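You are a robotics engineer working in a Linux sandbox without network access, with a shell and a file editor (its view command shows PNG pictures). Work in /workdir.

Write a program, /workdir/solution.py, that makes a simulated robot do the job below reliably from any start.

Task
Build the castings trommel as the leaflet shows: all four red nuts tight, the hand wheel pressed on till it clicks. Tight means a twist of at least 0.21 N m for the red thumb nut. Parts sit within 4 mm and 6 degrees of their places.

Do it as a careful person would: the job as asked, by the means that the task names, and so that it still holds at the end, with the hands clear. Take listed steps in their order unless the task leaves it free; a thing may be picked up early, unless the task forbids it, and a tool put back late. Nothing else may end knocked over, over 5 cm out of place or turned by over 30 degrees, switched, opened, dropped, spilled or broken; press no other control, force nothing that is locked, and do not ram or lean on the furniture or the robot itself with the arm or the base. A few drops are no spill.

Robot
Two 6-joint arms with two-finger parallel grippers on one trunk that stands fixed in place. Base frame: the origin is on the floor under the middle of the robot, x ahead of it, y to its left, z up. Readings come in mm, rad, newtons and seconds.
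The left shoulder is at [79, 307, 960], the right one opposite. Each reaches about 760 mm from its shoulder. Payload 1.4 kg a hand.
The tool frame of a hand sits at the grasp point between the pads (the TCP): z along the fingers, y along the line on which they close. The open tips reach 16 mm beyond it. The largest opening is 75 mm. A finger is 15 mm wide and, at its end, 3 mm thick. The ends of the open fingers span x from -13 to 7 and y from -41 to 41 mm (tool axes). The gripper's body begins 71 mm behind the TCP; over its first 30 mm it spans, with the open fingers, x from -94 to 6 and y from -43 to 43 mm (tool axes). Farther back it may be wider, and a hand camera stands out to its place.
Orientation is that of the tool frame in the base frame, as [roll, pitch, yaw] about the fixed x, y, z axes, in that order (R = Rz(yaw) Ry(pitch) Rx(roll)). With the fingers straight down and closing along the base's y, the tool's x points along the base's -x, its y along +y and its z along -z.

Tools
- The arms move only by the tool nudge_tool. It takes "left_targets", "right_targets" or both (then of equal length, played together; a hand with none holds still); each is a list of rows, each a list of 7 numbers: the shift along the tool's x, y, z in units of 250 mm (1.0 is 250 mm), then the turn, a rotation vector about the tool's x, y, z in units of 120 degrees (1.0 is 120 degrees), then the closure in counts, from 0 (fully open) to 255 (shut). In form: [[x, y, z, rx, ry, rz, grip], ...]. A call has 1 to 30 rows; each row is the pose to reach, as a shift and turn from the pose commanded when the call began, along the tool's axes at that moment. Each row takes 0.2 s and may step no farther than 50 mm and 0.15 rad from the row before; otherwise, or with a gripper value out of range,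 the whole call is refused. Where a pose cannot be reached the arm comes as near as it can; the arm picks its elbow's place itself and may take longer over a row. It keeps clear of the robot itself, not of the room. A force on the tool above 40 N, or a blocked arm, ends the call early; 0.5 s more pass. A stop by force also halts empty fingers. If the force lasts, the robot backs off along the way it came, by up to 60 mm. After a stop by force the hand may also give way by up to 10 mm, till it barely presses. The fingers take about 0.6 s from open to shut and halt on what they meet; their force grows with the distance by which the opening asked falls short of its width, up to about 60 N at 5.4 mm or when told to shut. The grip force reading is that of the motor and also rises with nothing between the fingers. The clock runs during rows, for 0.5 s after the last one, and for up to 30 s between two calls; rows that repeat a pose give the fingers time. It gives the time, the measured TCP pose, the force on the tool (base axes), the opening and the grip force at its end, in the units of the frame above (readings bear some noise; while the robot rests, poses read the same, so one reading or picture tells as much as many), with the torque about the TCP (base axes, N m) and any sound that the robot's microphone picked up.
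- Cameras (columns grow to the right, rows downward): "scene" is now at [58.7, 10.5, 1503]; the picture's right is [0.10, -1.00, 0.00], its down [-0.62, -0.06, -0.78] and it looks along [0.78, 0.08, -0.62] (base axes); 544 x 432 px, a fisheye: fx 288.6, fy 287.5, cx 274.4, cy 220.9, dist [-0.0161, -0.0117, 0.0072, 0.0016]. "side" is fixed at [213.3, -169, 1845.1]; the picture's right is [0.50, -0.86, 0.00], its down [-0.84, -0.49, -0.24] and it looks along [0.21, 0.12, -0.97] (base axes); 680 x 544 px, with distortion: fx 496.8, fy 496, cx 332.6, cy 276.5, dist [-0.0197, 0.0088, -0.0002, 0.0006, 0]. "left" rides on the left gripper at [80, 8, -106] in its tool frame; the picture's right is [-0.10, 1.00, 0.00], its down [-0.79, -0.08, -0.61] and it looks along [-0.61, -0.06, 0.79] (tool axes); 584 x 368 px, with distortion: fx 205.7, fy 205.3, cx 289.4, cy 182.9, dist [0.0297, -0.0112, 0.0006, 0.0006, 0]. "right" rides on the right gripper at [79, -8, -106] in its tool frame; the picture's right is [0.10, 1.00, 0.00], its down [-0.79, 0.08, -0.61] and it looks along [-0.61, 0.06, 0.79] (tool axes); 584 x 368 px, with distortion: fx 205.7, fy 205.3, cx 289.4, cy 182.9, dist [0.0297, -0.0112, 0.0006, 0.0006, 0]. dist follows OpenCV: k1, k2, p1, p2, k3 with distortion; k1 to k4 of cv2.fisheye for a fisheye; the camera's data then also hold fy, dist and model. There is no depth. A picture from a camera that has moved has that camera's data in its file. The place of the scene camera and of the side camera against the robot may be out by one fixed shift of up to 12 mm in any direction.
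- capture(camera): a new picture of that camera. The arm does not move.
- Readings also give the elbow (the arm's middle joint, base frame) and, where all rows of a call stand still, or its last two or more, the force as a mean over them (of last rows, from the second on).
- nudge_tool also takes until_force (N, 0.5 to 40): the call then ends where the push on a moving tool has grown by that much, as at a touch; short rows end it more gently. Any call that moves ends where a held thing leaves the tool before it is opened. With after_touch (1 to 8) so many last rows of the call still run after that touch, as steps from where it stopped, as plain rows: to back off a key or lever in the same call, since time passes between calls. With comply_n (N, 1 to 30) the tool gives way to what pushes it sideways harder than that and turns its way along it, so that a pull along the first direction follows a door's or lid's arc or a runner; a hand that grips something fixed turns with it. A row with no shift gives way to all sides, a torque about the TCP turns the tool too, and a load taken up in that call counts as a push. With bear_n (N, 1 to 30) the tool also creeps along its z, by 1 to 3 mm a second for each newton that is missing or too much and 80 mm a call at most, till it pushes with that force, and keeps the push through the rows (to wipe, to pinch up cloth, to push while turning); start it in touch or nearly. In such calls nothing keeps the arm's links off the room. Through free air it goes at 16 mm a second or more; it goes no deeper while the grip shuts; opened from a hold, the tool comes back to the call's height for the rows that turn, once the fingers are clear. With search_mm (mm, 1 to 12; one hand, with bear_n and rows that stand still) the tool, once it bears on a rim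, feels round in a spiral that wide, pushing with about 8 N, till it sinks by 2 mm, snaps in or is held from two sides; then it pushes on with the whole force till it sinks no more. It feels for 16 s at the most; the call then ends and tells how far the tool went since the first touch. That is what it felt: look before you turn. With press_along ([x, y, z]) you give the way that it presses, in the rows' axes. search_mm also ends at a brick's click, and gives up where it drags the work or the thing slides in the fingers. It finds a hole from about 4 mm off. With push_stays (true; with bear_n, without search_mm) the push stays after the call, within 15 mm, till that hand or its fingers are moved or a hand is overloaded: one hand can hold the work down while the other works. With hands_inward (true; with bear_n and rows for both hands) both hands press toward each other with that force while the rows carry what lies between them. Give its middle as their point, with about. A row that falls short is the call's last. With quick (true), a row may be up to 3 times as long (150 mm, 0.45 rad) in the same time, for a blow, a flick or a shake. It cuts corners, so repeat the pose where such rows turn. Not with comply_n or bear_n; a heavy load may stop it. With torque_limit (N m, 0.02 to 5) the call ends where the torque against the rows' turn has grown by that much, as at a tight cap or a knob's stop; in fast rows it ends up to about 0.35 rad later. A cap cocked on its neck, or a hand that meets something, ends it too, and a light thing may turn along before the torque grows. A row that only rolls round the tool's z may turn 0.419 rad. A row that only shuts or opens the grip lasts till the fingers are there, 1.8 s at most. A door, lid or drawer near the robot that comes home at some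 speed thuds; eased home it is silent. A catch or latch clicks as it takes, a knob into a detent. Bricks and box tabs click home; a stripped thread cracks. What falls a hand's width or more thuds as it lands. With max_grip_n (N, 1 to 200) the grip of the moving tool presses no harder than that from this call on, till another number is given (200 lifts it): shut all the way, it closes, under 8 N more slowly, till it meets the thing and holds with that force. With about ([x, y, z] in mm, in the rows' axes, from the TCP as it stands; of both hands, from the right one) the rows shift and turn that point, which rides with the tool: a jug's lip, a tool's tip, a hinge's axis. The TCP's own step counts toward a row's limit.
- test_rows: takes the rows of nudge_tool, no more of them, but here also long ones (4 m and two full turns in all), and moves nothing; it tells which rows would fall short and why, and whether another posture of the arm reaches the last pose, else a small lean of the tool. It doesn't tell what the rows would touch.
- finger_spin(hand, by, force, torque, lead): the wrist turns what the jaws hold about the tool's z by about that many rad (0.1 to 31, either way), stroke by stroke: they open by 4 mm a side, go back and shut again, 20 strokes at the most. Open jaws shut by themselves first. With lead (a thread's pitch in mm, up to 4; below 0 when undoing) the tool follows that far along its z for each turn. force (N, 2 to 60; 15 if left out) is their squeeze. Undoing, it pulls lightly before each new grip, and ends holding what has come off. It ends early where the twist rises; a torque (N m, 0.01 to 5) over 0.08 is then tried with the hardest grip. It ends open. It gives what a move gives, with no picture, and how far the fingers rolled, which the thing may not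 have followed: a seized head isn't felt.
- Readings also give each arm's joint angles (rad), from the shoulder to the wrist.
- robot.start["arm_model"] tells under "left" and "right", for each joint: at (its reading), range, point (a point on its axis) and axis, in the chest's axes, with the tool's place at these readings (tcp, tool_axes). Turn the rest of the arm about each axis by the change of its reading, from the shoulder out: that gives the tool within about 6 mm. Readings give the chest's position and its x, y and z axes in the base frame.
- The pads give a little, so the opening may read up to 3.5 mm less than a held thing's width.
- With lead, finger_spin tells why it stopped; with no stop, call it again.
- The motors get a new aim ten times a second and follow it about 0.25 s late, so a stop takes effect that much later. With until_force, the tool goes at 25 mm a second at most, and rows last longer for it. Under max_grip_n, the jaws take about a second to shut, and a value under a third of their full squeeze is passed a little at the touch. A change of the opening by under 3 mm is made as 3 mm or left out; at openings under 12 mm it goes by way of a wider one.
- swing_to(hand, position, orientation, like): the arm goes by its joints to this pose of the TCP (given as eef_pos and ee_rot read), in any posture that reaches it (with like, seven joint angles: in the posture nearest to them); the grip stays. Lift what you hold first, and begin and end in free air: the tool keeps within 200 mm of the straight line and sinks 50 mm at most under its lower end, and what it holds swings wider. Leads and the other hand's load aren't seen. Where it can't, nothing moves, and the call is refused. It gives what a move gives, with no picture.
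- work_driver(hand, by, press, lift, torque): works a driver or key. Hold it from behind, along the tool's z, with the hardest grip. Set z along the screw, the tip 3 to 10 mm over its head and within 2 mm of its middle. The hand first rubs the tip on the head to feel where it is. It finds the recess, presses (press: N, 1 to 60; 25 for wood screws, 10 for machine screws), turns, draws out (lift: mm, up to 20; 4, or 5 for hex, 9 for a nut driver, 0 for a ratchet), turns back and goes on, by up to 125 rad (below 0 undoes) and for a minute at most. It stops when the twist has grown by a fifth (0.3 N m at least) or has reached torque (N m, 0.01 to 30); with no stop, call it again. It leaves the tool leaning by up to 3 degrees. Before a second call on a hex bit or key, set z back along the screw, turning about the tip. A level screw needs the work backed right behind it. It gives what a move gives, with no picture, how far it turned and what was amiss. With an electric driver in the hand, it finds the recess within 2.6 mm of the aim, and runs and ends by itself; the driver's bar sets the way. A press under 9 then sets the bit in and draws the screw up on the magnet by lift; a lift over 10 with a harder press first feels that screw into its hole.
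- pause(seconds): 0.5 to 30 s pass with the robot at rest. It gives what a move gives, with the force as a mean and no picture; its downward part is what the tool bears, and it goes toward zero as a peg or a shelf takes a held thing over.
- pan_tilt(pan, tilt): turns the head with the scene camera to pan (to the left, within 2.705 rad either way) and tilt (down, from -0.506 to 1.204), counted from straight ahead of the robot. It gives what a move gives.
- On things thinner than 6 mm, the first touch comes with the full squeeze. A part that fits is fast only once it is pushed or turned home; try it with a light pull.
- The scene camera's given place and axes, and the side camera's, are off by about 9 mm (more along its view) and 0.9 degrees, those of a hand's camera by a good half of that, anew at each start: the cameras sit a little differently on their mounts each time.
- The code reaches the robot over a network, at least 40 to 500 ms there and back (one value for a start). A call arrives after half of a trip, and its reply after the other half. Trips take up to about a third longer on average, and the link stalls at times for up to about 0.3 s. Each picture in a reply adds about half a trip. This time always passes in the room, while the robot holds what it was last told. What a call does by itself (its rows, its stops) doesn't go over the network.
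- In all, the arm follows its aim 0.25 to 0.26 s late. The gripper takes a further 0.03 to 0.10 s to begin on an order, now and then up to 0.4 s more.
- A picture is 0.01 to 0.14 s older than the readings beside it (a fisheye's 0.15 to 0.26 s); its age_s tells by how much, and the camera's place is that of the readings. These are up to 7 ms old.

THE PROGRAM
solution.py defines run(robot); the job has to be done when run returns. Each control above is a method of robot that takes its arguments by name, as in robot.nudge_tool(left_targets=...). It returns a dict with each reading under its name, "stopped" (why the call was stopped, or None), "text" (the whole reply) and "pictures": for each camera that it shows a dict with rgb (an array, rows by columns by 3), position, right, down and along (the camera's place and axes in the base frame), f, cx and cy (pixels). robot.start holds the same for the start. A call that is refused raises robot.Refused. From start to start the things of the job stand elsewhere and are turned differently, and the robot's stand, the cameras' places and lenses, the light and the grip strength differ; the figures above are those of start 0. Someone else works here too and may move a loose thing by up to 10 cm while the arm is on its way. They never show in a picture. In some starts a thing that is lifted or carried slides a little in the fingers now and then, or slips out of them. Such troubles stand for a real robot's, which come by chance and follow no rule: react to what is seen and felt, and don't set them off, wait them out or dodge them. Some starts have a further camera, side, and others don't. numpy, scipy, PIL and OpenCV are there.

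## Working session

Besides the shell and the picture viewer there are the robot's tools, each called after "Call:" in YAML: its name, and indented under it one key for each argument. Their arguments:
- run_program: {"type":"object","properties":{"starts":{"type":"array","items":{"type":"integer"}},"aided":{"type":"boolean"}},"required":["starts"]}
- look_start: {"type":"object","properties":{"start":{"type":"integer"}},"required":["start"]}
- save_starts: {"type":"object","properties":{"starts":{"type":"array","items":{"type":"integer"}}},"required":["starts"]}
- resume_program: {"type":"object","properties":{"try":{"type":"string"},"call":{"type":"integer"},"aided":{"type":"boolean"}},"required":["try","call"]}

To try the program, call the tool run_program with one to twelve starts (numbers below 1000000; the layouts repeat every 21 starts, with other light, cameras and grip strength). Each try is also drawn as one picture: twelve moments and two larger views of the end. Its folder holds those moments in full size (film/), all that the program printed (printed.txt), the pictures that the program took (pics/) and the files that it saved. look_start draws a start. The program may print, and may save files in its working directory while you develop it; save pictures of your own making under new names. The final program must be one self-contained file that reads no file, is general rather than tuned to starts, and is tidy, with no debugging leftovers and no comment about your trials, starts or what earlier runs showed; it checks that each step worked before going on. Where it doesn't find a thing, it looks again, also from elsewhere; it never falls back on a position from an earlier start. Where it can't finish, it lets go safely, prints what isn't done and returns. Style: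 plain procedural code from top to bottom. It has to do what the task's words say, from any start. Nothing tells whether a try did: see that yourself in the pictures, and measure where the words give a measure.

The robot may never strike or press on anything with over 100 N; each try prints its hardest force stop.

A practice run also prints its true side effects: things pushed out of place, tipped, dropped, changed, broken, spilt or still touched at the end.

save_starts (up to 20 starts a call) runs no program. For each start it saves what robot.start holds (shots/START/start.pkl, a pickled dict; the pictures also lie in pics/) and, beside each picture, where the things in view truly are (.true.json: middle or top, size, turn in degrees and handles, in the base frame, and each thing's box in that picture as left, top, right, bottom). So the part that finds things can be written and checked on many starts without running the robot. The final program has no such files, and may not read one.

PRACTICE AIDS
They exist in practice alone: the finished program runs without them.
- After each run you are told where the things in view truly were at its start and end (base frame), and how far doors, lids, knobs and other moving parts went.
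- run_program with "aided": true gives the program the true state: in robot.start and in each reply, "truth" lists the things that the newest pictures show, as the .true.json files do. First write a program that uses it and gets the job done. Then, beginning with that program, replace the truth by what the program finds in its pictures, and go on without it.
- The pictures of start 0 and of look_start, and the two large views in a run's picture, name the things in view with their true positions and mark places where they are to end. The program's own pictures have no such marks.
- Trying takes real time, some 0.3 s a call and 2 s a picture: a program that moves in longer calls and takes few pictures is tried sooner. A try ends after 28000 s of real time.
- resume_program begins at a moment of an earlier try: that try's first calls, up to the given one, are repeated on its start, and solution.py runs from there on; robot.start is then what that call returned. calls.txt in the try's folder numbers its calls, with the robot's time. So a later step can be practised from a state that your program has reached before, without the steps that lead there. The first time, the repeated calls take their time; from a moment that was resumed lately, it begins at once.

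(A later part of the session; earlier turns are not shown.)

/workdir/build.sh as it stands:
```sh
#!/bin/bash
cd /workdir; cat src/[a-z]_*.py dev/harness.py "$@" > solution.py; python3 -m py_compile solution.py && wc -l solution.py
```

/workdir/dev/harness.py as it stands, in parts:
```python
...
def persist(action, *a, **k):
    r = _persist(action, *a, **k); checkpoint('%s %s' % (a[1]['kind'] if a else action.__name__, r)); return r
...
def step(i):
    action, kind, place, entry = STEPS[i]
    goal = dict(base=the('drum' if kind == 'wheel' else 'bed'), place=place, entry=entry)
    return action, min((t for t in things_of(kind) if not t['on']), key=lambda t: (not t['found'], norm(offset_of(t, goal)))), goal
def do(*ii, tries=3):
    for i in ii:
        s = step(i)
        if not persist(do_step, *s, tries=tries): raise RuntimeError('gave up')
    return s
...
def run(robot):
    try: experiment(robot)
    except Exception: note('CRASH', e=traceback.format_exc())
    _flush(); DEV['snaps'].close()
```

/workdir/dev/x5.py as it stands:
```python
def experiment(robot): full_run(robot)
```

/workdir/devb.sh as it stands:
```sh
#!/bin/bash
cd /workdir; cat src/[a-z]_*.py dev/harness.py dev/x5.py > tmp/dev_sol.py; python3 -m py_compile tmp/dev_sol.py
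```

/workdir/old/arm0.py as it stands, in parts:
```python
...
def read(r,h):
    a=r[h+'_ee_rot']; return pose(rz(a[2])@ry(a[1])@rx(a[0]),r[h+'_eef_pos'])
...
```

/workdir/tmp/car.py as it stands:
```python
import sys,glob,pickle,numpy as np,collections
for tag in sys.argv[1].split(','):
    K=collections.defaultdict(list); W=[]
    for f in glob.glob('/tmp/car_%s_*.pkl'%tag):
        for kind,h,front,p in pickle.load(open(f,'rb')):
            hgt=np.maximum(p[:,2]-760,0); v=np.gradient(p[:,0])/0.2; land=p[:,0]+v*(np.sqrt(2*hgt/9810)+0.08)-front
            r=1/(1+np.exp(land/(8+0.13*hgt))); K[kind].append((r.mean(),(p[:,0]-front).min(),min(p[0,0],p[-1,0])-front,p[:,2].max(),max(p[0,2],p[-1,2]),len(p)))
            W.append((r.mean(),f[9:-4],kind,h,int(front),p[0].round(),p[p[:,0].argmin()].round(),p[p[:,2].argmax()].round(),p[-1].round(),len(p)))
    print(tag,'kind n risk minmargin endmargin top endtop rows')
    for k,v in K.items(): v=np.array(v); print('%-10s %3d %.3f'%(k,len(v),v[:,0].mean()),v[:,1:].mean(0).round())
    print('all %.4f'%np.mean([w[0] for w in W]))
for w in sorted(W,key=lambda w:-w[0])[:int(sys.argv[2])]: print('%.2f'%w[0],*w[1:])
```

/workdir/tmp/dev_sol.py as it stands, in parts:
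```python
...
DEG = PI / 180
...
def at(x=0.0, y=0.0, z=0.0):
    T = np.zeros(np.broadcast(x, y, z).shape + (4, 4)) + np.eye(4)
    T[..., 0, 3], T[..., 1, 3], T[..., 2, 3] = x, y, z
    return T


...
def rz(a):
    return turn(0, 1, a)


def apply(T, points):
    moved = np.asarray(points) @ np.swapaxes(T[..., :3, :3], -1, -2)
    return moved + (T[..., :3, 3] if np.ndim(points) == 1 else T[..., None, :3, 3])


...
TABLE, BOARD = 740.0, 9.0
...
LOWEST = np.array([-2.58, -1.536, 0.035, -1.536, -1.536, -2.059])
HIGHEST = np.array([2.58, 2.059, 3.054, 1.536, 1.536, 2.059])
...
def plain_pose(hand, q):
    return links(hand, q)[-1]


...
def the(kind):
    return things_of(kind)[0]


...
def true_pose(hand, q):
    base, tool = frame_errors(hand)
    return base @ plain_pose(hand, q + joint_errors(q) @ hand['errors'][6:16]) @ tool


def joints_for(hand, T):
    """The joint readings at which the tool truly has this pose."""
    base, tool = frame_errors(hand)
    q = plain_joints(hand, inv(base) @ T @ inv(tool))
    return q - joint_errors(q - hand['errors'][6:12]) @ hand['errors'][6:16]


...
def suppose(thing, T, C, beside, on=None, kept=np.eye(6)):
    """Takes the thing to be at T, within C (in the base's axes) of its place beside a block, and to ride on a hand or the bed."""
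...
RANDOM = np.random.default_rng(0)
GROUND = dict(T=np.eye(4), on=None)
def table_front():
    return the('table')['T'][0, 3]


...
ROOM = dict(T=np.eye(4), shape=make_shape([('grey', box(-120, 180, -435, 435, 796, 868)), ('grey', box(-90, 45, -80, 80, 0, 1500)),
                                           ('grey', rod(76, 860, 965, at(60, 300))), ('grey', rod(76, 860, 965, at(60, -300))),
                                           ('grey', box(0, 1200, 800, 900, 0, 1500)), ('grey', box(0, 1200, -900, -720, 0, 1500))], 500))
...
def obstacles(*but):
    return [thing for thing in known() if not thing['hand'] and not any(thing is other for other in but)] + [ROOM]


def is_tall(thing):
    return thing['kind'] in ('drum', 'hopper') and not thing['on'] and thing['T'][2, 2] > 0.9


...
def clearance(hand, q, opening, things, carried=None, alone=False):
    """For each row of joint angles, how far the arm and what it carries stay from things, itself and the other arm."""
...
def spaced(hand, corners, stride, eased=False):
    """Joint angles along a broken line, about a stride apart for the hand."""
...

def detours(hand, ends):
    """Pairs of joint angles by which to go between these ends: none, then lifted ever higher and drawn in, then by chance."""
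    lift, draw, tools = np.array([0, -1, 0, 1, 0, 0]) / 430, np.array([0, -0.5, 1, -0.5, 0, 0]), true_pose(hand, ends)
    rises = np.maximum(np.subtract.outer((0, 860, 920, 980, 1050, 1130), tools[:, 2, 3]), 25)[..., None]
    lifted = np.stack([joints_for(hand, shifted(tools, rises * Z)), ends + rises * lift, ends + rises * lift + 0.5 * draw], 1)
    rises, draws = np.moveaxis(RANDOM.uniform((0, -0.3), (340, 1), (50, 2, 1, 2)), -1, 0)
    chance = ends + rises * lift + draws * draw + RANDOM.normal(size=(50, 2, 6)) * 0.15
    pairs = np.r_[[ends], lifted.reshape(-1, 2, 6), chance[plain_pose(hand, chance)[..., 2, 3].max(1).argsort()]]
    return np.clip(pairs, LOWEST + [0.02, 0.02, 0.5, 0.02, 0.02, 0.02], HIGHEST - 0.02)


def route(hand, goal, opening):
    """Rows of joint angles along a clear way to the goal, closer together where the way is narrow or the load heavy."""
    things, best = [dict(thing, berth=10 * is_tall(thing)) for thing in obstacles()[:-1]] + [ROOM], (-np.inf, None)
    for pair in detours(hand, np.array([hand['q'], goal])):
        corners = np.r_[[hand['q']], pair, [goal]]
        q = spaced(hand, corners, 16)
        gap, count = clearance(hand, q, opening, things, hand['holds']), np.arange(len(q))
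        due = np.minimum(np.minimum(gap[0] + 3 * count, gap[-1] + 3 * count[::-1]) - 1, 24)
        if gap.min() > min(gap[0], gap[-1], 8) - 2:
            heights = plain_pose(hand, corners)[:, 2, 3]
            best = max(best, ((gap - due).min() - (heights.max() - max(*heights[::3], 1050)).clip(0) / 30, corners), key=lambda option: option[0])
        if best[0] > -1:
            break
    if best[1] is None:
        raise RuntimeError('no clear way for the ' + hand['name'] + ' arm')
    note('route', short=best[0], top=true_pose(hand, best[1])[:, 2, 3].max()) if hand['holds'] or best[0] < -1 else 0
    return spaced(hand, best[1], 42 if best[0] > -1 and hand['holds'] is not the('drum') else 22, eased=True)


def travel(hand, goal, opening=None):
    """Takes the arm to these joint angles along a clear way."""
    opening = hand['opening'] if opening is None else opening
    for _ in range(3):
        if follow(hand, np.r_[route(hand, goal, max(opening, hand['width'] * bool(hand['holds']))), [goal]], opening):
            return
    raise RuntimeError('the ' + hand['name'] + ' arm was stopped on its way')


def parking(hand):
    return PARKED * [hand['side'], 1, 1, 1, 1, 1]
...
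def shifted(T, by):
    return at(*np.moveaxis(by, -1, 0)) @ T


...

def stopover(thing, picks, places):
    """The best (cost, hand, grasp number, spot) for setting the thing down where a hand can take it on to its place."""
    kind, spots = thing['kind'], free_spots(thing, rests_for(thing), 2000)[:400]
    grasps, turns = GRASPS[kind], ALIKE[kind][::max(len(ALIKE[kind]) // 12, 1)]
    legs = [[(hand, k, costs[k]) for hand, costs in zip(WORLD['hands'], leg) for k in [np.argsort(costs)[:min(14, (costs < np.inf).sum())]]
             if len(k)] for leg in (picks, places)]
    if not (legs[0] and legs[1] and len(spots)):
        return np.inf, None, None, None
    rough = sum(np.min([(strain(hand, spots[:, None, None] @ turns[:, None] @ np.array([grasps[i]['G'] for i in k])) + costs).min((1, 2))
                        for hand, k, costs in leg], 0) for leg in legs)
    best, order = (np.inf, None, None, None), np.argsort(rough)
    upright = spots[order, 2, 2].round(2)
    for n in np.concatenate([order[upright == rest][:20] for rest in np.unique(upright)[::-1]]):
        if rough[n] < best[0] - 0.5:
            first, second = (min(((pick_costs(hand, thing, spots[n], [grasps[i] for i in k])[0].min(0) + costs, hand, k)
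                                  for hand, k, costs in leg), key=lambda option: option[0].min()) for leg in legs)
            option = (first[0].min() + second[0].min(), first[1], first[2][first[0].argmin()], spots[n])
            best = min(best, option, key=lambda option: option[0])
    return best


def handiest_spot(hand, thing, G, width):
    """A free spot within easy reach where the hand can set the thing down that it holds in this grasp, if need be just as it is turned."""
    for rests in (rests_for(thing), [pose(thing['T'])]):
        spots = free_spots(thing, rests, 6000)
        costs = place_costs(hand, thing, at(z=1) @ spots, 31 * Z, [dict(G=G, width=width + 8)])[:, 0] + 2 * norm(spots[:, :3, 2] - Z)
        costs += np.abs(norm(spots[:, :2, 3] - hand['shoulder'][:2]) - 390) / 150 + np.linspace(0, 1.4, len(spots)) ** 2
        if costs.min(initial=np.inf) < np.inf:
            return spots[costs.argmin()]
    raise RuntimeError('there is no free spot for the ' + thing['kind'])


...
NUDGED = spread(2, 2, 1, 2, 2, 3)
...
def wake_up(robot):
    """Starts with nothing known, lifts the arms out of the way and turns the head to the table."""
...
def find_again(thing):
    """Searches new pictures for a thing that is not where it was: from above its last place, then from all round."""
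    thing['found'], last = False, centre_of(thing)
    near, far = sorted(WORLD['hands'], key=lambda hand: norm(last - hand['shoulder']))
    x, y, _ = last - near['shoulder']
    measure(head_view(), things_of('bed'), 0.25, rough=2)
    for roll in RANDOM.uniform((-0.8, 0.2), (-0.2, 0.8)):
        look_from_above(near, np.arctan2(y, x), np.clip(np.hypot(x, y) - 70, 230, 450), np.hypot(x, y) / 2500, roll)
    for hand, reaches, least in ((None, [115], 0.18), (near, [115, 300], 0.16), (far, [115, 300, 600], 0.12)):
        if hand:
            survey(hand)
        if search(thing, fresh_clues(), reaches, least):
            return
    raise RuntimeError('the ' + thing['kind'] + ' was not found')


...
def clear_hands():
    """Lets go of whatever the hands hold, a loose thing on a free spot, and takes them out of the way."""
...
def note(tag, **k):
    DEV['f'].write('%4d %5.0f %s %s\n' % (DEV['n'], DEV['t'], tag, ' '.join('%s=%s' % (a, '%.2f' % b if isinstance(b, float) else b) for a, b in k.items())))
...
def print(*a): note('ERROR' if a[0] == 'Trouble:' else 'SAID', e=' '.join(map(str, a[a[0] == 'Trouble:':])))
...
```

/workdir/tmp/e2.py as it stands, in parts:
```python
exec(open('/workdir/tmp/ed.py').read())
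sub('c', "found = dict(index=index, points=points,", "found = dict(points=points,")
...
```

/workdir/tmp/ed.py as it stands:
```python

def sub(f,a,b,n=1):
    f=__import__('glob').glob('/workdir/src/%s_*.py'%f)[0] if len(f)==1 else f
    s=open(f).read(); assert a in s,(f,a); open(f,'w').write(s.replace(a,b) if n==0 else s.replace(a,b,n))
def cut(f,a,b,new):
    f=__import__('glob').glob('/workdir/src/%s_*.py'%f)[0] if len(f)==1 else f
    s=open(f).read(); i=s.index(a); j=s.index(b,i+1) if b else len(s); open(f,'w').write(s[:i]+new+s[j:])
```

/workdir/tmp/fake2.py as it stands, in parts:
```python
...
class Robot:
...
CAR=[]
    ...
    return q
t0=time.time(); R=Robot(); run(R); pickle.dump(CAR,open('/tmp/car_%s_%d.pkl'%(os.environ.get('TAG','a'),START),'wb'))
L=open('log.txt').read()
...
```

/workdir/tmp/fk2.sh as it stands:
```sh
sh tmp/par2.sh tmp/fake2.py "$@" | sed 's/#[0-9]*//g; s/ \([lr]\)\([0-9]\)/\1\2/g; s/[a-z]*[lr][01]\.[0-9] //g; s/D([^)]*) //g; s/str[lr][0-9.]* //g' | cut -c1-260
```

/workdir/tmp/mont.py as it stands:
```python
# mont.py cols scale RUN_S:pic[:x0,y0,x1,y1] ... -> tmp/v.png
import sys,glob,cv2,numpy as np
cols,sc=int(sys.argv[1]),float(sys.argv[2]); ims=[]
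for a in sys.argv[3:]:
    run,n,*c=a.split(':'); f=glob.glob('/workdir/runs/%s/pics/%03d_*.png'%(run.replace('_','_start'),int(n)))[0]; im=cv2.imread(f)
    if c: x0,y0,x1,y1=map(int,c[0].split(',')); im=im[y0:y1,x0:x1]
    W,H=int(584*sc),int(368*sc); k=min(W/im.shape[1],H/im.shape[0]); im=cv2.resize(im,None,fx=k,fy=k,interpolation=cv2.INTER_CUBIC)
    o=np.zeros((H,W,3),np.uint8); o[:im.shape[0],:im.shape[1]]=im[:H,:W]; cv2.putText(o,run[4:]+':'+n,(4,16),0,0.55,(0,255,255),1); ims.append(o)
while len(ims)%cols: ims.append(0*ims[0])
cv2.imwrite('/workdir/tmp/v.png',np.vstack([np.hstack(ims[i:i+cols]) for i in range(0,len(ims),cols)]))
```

```bash
cd /workdir && export OMP_NUM_THREADS=1 OPENBLAS_NUM_THREADS=1 && cat > tmp/e3.py <<'EOF'
exec(open('/workdir/tmp/ed.py').read())
cut('g', "def detours(hand, ends):", "def travel(hand", '''def detours(hand, ends):
    """Pairs of joint angles by which to go between these ends: none, then lifted ever higher and drawn in, then by chance."""
    lift, draw, tools = np.array([0, -1, 0, 1, 0, 0]) / 430, np.array([0, -0.5, 1, -0.5, 0, 0]), true_pose(hand, ends)
    rises = np.maximum(np.subtract.outer((0, 860, 920, 980, 1050, 1130), tools[:, 2, 3]), 25)[..., None]
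    lifted = np.stack([joints_for(hand, shifted(tools, rises * Z)), ends + rises * lift, ends + rises * lift + 0.5 * draw], 1)
    rises, draws = np.moveaxis(RANDOM.uniform((0, -0.3), (340, 1), (50, 2, 1, 2)), -1, 0)
    chance = ends + rises * lift + draws * draw + RANDOM.normal(size=(50, 2, 6)) * 0.15
    pairs = np.r_[[ends], lifted.reshape(-1, 2, 6), chance[plain_pose(hand, chance)[..., 2, 3].max(1).argsort()]]
    if hand['holds']:
        pairs = np.r_[pairs, joints_for(hand, shifted(tools, RANDOM.uniform((-40, -40, 30), (90, 40, 170), (80, 2, 3))))]
    return np.clip(pairs, LOWEST + [0.02, 0.02, 0.5, 0.02, 0.02, 0.02], HIGHEST - 0.02)


def exposure(hand, corners):
    """A cost for the height of a way and, with a thing in the hand, for its length and for passing near the table's edge."""
    thing, heights = hand['holds'], plain_pose(hand, corners)[:, 2, 3]
    cost = (heights.max() - max(*heights[::3], 1050)).clip(0) / 30
    if thing:
        x, _, z = (apply(true_pose(hand, spaced(hand, corners, 42)) @ thing['local'], thing['shape']['centre']) - (table_front(), 0, TABLE)).T
        cost += (0.03 + z / 2000 + 2 / (1 + np.exp(x / (8 + 0.15 * np.abs(z))))).sum()
    return cost


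def route(hand, goal, opening):
    """Rows of joint angles along a clear way to the goal, closer together where the way is narrow or the load heavy."""
    things, best = [dict(thing, berth=10 * is_tall(thing)) for thing in obstacles()[:-1]] + [ROOM], (np.inf, None, None)
    ways = [np.r_[[hand['q']], pair, [goal]] for pair in detours(hand, np.array([hand['q'], goal]))]
    for cost, corners in sorted(((exposure(hand, corners), corners) for corners in ways), key=lambda option: option[0]):
        if cost > best[0] - 0.3:
            break
        q = spaced(hand, corners, 16)
        gap, count = clearance(hand, q, opening, things, hand['holds']), np.arange(len(q))
        due = np.minimum(np.minimum(gap[0] + 3 * count, gap[-1] + 3 * count[::-1]) - 1, 24)
        lacking = max((due - gap).max() - 1, 0)
        if gap.min() > min(gap[0], gap[-1], 8) - 2:
            best = min(best, (cost + lacking, lacking, corners), key=lambda option: option[0])
    _, lacking, corners = best
    if corners is None:
        raise RuntimeError('no clear way for the ' + hand['name'] + ' arm')
    note('route', short=-lacking, top=true_pose(hand, corners)[:, 2, 3].max()) if hand['holds'] or lacking else 0
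    return spaced(hand, corners, 22 if lacking or hand['holds'] is the('drum') else 42, eased=True)


''')
sub('h', '''def stopover(thing, picks, places):''', '''def edge_costs(thing, spots):
    return np.maximum(table_front() + 120 - apply(spots, thing['shape']['centre'])[:, 0], 0) / 70


def stopover(thing, picks, places):''')
sub('h', '''                        for hand, k, costs in leg], 0) for leg in legs)
''', '''                        for hand, k, costs in leg], 0) for leg in legs) + edge_costs(thing, spots)
''')
sub('h', "option = (first[0].min() + second[0].min(), first[1],", "option = (first[0].min() + second[0].min() + edge_costs(thing, spots)[n], first[1],")
sub('h', "        if costs.min(initial=np.inf) < np.inf:\n            return spots[costs.argmin()]", "        if costs.min(initial=np.inf) < np.inf:\n            return spots[(costs + edge_costs(thing, spots)).argmin()]")
EOF
python3 tmp/e3.py; ./devb.sh; time TAG=b sh tmp/fk2.sh 1 2 3 4 5 6 7 8 9 10 11 12 13 14 15 16 17 18 19 20; python3 tmp/car.py b 16
```

```text
1 cpu 33 sim 1583 sta linf brur4.7 hopl5.6* 
2 cpu 30 sim 1516 drul3.6 
3 cpu 33 sim 1549 brur2.5 drul5.1* 
4 cpu 28 sim 1521 stal3.5 roll3.0 
5 cpu 31 sim 1547 stal3.0 brur6.7* brur2.8 
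6 cpu 36 sim 1627 sta linf nut rinf brur3.0 hopl7.8* 
7 cpu 43 sim 1712 nut rinf stal6.0* roll4.3 roll5.5 drul5.0* 
8 cpu 37 sim 1651 sta linf nutr5.2* brur2.0 drul2.3 
9 cpu 40 sim 1631 sta linf nut rinf 
10 cpu 36 sim 1647 nut rinf stal12.6* 
11 cpu 30 sim 1564 stal3.0 stal3.5 brur6.2* drul4.6* 
12 cpu 26 sim 1499 stal3.5 brur2.0 
13 cpu 33 sim 1595 sta linf brur2.5 drul4.6* 
14 cpu 27 sim 1546 stal3.8 
15 cpu 40 sim 1663 sta linf brur2.0 nutl8.5 drul4.6* 
16 cpu 34 sim 1558 stal3.6 drul2.4 
17 cpu 32 sim 1536 stal3.5 
18 cpu 32 sim 1644 brur2.0 hop linf hopl8.2* 
19 cpu 37 sim 1561 stal3.5 stal3.0 drul4.9* 
20 cpu 32 sim 1554 
b kind n risk minmargin endmargin top endtop rows
stand       48 0.012 [ 86.  95. 912. 828.  23.]
nut         85 0.002 [132. 137. 899. 858.  17.]
roller      80 0.006 [134. 151. 884. 847.  14.]
black_pan   20 0.016 [ 72.  94. 945. 805.  29.]
orange_pan  20 0.008 [ 96. 104. 935. 805.  29.]
white_pan   20 0.003 [122. 151. 889. 805.  20.]
post        40 0.001 [197. 201. 973. 949.  17.]
brush       22 0.000 [205. 208. 929. 900.  20.]
drum        26 0.009 [ 127.  158. 1026.  891.   48.]
hopper      24 0.004 [101. 105. 886. 860.  21.]
wheel       20 0.001 [148. 151. 894. 856.  24.]
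all 0.0053
0.07 b_7 stand left 289 [331. 351. 817.] [309. 347. 924.] [344. 381. 939.] [423. 566. 798.] 28
0.07 b_10 stand left 290 [438. 592. 806.] [333.   5. 949.] [341.  37. 955.] [410. -73. 831.] 26
0.06 b_19 drum left 199 [548. 490. 891.] [232. 307. 979.] [278. 342. 983.] [349. 400. 882.] 38
0.05 b_6 stand left 302 [445. 438. 815.] [336. 398. 849.] [352.   2. 901.] [412. -72. 831.] 21
0.04 b_18 roller left 335 [626. 383. 809.] [380. 214. 859.] [475. 244. 871.] [388. 211. 847.] 13
0.04 b_9 stand left 255 [318. 231. 816.] [300. 226. 976.] [328. 255. 978.] [393. 531. 798.] 21
0.04 b_10 black_pan right 290 [ 389. -394.  806.] [ 344. -362.  907.] [360.   1. 950.] [410.  46. 797.] 20
0.04 b_5 stand left 256 [312. 590. 817.] [312. 590. 817.] [ 457.  368. 1042.] [411.  69. 831.] 49
0.03 b_4 stand left 313 [331. 462. 813.] [331. 462. 813.] [455.  65. 969.] [423. -13. 831.] 42
0.03 b_18 roller left 335 [626. 320. 809.] [388.  41. 847.] [445.  62. 953.] [388.  41. 847.] 16
0.03 b_7 black_pan right 289 [ 380. -404.  805.] [357. -48. 919.] [ 381. -331.  947.] [410.  47. 797.] 19
0.03 b_8 stand left 309 [369. 393. 816.] [369. 393. 816.] [392.  -3. 950.] [419. -21. 831.] 20
0.03 b_8 black_pan right 309 [ 361. -388.  805.] [ 352. -389.  889.] [ 451. -133.  935.] [419.  98. 797.] 21
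0.03 b_2 black_pan right 303 [ 364. -407.  804.] [ 364. -407.  804.] [367.  11. 976.] [414.  88. 797.] 21
0.03 b_1 black_pan right 308 [ 408. -394.  806.] [ 364. -381.  874.] [376. -54. 929.] [418. 105. 797.] 20
0.03 b_14 black_pan right 290 [ 394. -410.  805.] [ 347. -382.  904.] [381. -18. 949.] [415.  58. 797.] 22
real	5m50.983s
user	11m4.709s
sys	0m3.752s
```

```bash
cd /workdir && export OMP_NUM_THREADS=1 OPENBLAS_NUM_THREADS=1 && cat old/c13/[a-z]_*.py dev/harness.py dev/x5.py > tmp/old_sol.py && python3 - <<'EOF'
s=open('/workdir/tmp/fake2.py').read()
i=s.index("t0=time.time(); R=Robot(); run(R)")
s=s[:i]+"""R=Robot(); wake_up(R); persist(take_stock); persist(place_bed)
bed=the('bed'); suppose(bed,at(419,89,740)@rz(-89*DEG),NUDGED/9,GROUND)
for i in range(13):
    a,t,g=step(i); suppose(t,bed['T']@g['place'],NUDGED/9,bed,bed)
P=__import__('builtins').print; P('front',table_front())
for dx,dy,yaw in ((0,0,-103),(-8,10,-101),(6,-10,-104)):
    b=the('brush'); suppose(b,at(398+dx,-328+dy,749)@rz(yaw*DEG),NUDGED/9,GROUND); del CAR[:]
    clear_hands(); do(13)
    for c in CAR: P(c[1],len(c[3]),' '.join('%d,%d,%d'%tuple(p) for p in c[3][:16:2]))
''',G)
"""
open('/workdir/tmp/fake3.py','w').write(s)
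EOF
SOL=/workdir/tmp/old_sol.py python3 tmp/fake3.py 1; python3 tmp/fake3.py 1; python3 tmp/mont.py 2 1.1 019_1156:548 019_1156:570
```

```text
front 308.09034931346173
right 19 398,-328,797 402,-329,838 408,-321,906 461,-265,910 498,-196,914 516,-120,919 518,-41,924 505,36,930
right 19 390,-318,797 350,-303,802 289,-277,804 358,-244,821 408,-186,841 437,-116,863 446,-40,886 437,36,910
right 19 404,-338,797 408,-339,839 415,-329,906 467,-271,909 503,-201,913 520,-123,918 521,-43,924 506,35,930
front 308.09034931346173
right 17 398,-328,797 431,-319,822 482,-287,874 514,-214,888 529,-136,903 526,-56,918 508,21,935 490,78,920
right 17 390,-318,797 428,-305,809 487,-261,836 518,-193,860 531,-119,885 527,-43,912 507,29,938 490,79,922
right 19 404,-338,797 419,-363,826 464,-327,846 501,-262,862 523,-191,879 529,-116,897 521,-42,917 500,29,938
```

View /workdir/tmp/v.png

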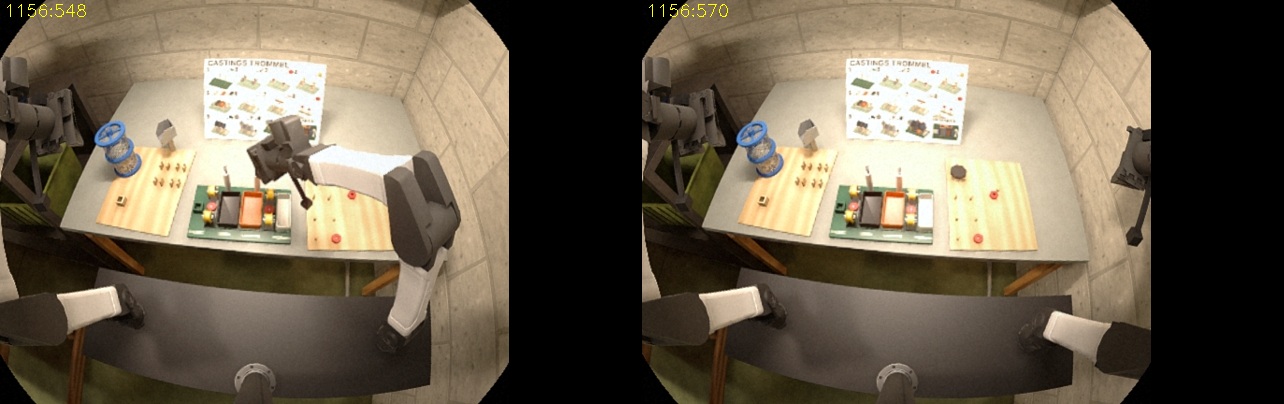

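```bash
cd /workdir && export OMP_NUM_THREADS=1 OPENBLAS_NUM_THREADS=1 && for g in "/tmp/fk_start*/log.txt" "runs/018_start*/log.txt"; do cat $g | grep " route " | sed 's/.*short=\([^ ]*\).*/\1/' | python3 -c "
import sys,numpy as np
v=np.array([float(x) for x in sys.stdin]); print(len(v),[(t,int((v<-t).sum())) for t in (0.001,1,3,6,10,15)])"; done; for r in 014 015 016; do for d in runs/${r}_start*; do echo "$(basename $d | sed 's/start//'): $(grep 'ERROR\|SAID\|CRASH' $d/log.txt | sed 's/.*e=//; s/the //g; s/ out of fingers//; s/is not where it was/moved?/' | uniq -c | tr -s ' ' | sed 's/^ 1 //' | tr '\n' ';' | cut -c1-330)"; done; done
```

```text
421 [(0.001, 83), (1, 19), (3, 8), (6, 4), (10, 1), (15, 1)]
249 [(0.001, 64), (1, 14), (3, 9), (6, 3), (10, 2), (15, 0)]
014_1050: nut does not sit in its place;nut moved?;roller slipped; 4 two boards were not found;Not done: roller, roller, roller, black_pan, orange_pan, white_pan, post, post, brush, nut, nut, drum, hopper, wheel;
014_1053:  2 row 2 steps farther than a row can; nothing moved; 2 roller does not go in;brush slipped;hopper slipped;The trommel is built.;
014_1054: The trommel is built.;
014_1056: nut moved?;black_pan slipped; 4 no hand can take black_pan;Not done: black_pan, orange_pan, white_pan, post, post, brush, nut, nut, drum, hopper, wheel;
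014_1057: nut moved?;The trommel is built.;
014_1060: nut moved?;fingers missed roller;The trommel is built.;
014_1061: no clear way for right arm;The trommel is built.;
014_1063: nut moved?;a nut is not tight on its seat;row 2 steps farther than a row can; nothing moved;The trommel is built.;
014_1065: a nut has come off;no hand can take nut; 2 nut moved?;nut does not go in; 5 there is no free spot for nut;Not done: nut, nut, roller, roller, roller, roller, black_pan, orange_pan, white_pan, post, post, brush, nut, nut, drum, hopper, wheel;
014_1068: a nut has come off;nut moved?; 2 nut does not go in;nut does not sit in its place;Not done: nut, roller, roller, roller, roller, black_pan, orange_pan, white_pan, post, post, brush, nut, nut, drum, hopper, wheel;
014_1069: drum slipped;hopper does not go in; 4 hopper moved?;Not done: hopper, wheel;
014_1070: a nut is not tight on its seat;The trommel is built.;
015_1072: stand moved?;nut slipped;roller slipped;post slipped;end 0;
015_1073: roller slipped;black_pan does not sit in its place;orange_pan slipped; 3 orange_pan was not found; 2 brush does not sit in its place;wheel slipped;wheel is not fast on shaft;no hand can take wheel;wheel is not fast on shaft;end 2;
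015_1076: nut slipped;nut moved?;black_pan does not sit in its place;post slipped; 2 nut does not sit in its place; 2 nut was not found;nut slipped;fingers did not lift nut;nut does not sit in its place;drum slipped;end 1;
015_1077: stand does not sit in its place;roller slipped;nut slipped;end 0;
015_1079: roller slipped;roller moved?;black_pan slipped; 3 no hand can take black_pan;orange_pan moved?; 3 orange_pan was not found;end 2;
015_1080: white_pan slipped;white_pan moved?;post slipped;nut slipped;hopper does not sit in its place;end 0;
015_1083: roller slipped;post slipped;wheel slipped;end 0;
015_1085: nut slipped; 3 nut was not found;roller does not go in;roller moved?; 2 roller does not go in;end 2;
015_1086: stand slipped;nut does not go in;fingers did not lift nut;orange_pan slipped;post slipped;end 0;
015_1087: nut slipped;roller slipped;hopper slipped;end 0;
015_1088: white_pan slipped;white_pan moved?;white_pan does not sit in its place;white_pan does not go in;post slipped;nut slipped; 4 wheel moved?;end 2;
015_1089: bed moved?;roller slipped;nut slipped;end 0;
016_1092: The trommel is built.;
016_1095: roller does not sit in its place;no hand can take roller;roller moved?;no hand can take roller;roller moved?;Not done: roller, black_pan, orange_pan, white_pan, post, post, brush, nut, nut, drum, hopper, wheel;
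016_1096: drum slipped;The trommel is built.;
016_1099: white_pan does not go in;The trommel is built.;
016_1100: The trommel is built.;
016_1102: nut moved?;arm was stopped at a nut;fingers have lost their hold on a nut;The trommel is built.;
016_1103: The trommel is built.;
016_1105: The trommel is built.;
016_1107: nut moved?;brush does not sit in its place; 5 no hand can take nut;Not done: nut, drum, hopper, wheel;
016_1110: black_pan does not go in;black_pan moved?;The trommel is built.;
016_1111: The trommel is built.;
016_1112: no clear way for left arm;The trommel is built.;
```

```bash
cd /workdir && ./build.sh dev/x5.py && mkdir -p old/c14 && cp src/*.py old/c14/
```

```text
2410 solution.py
```

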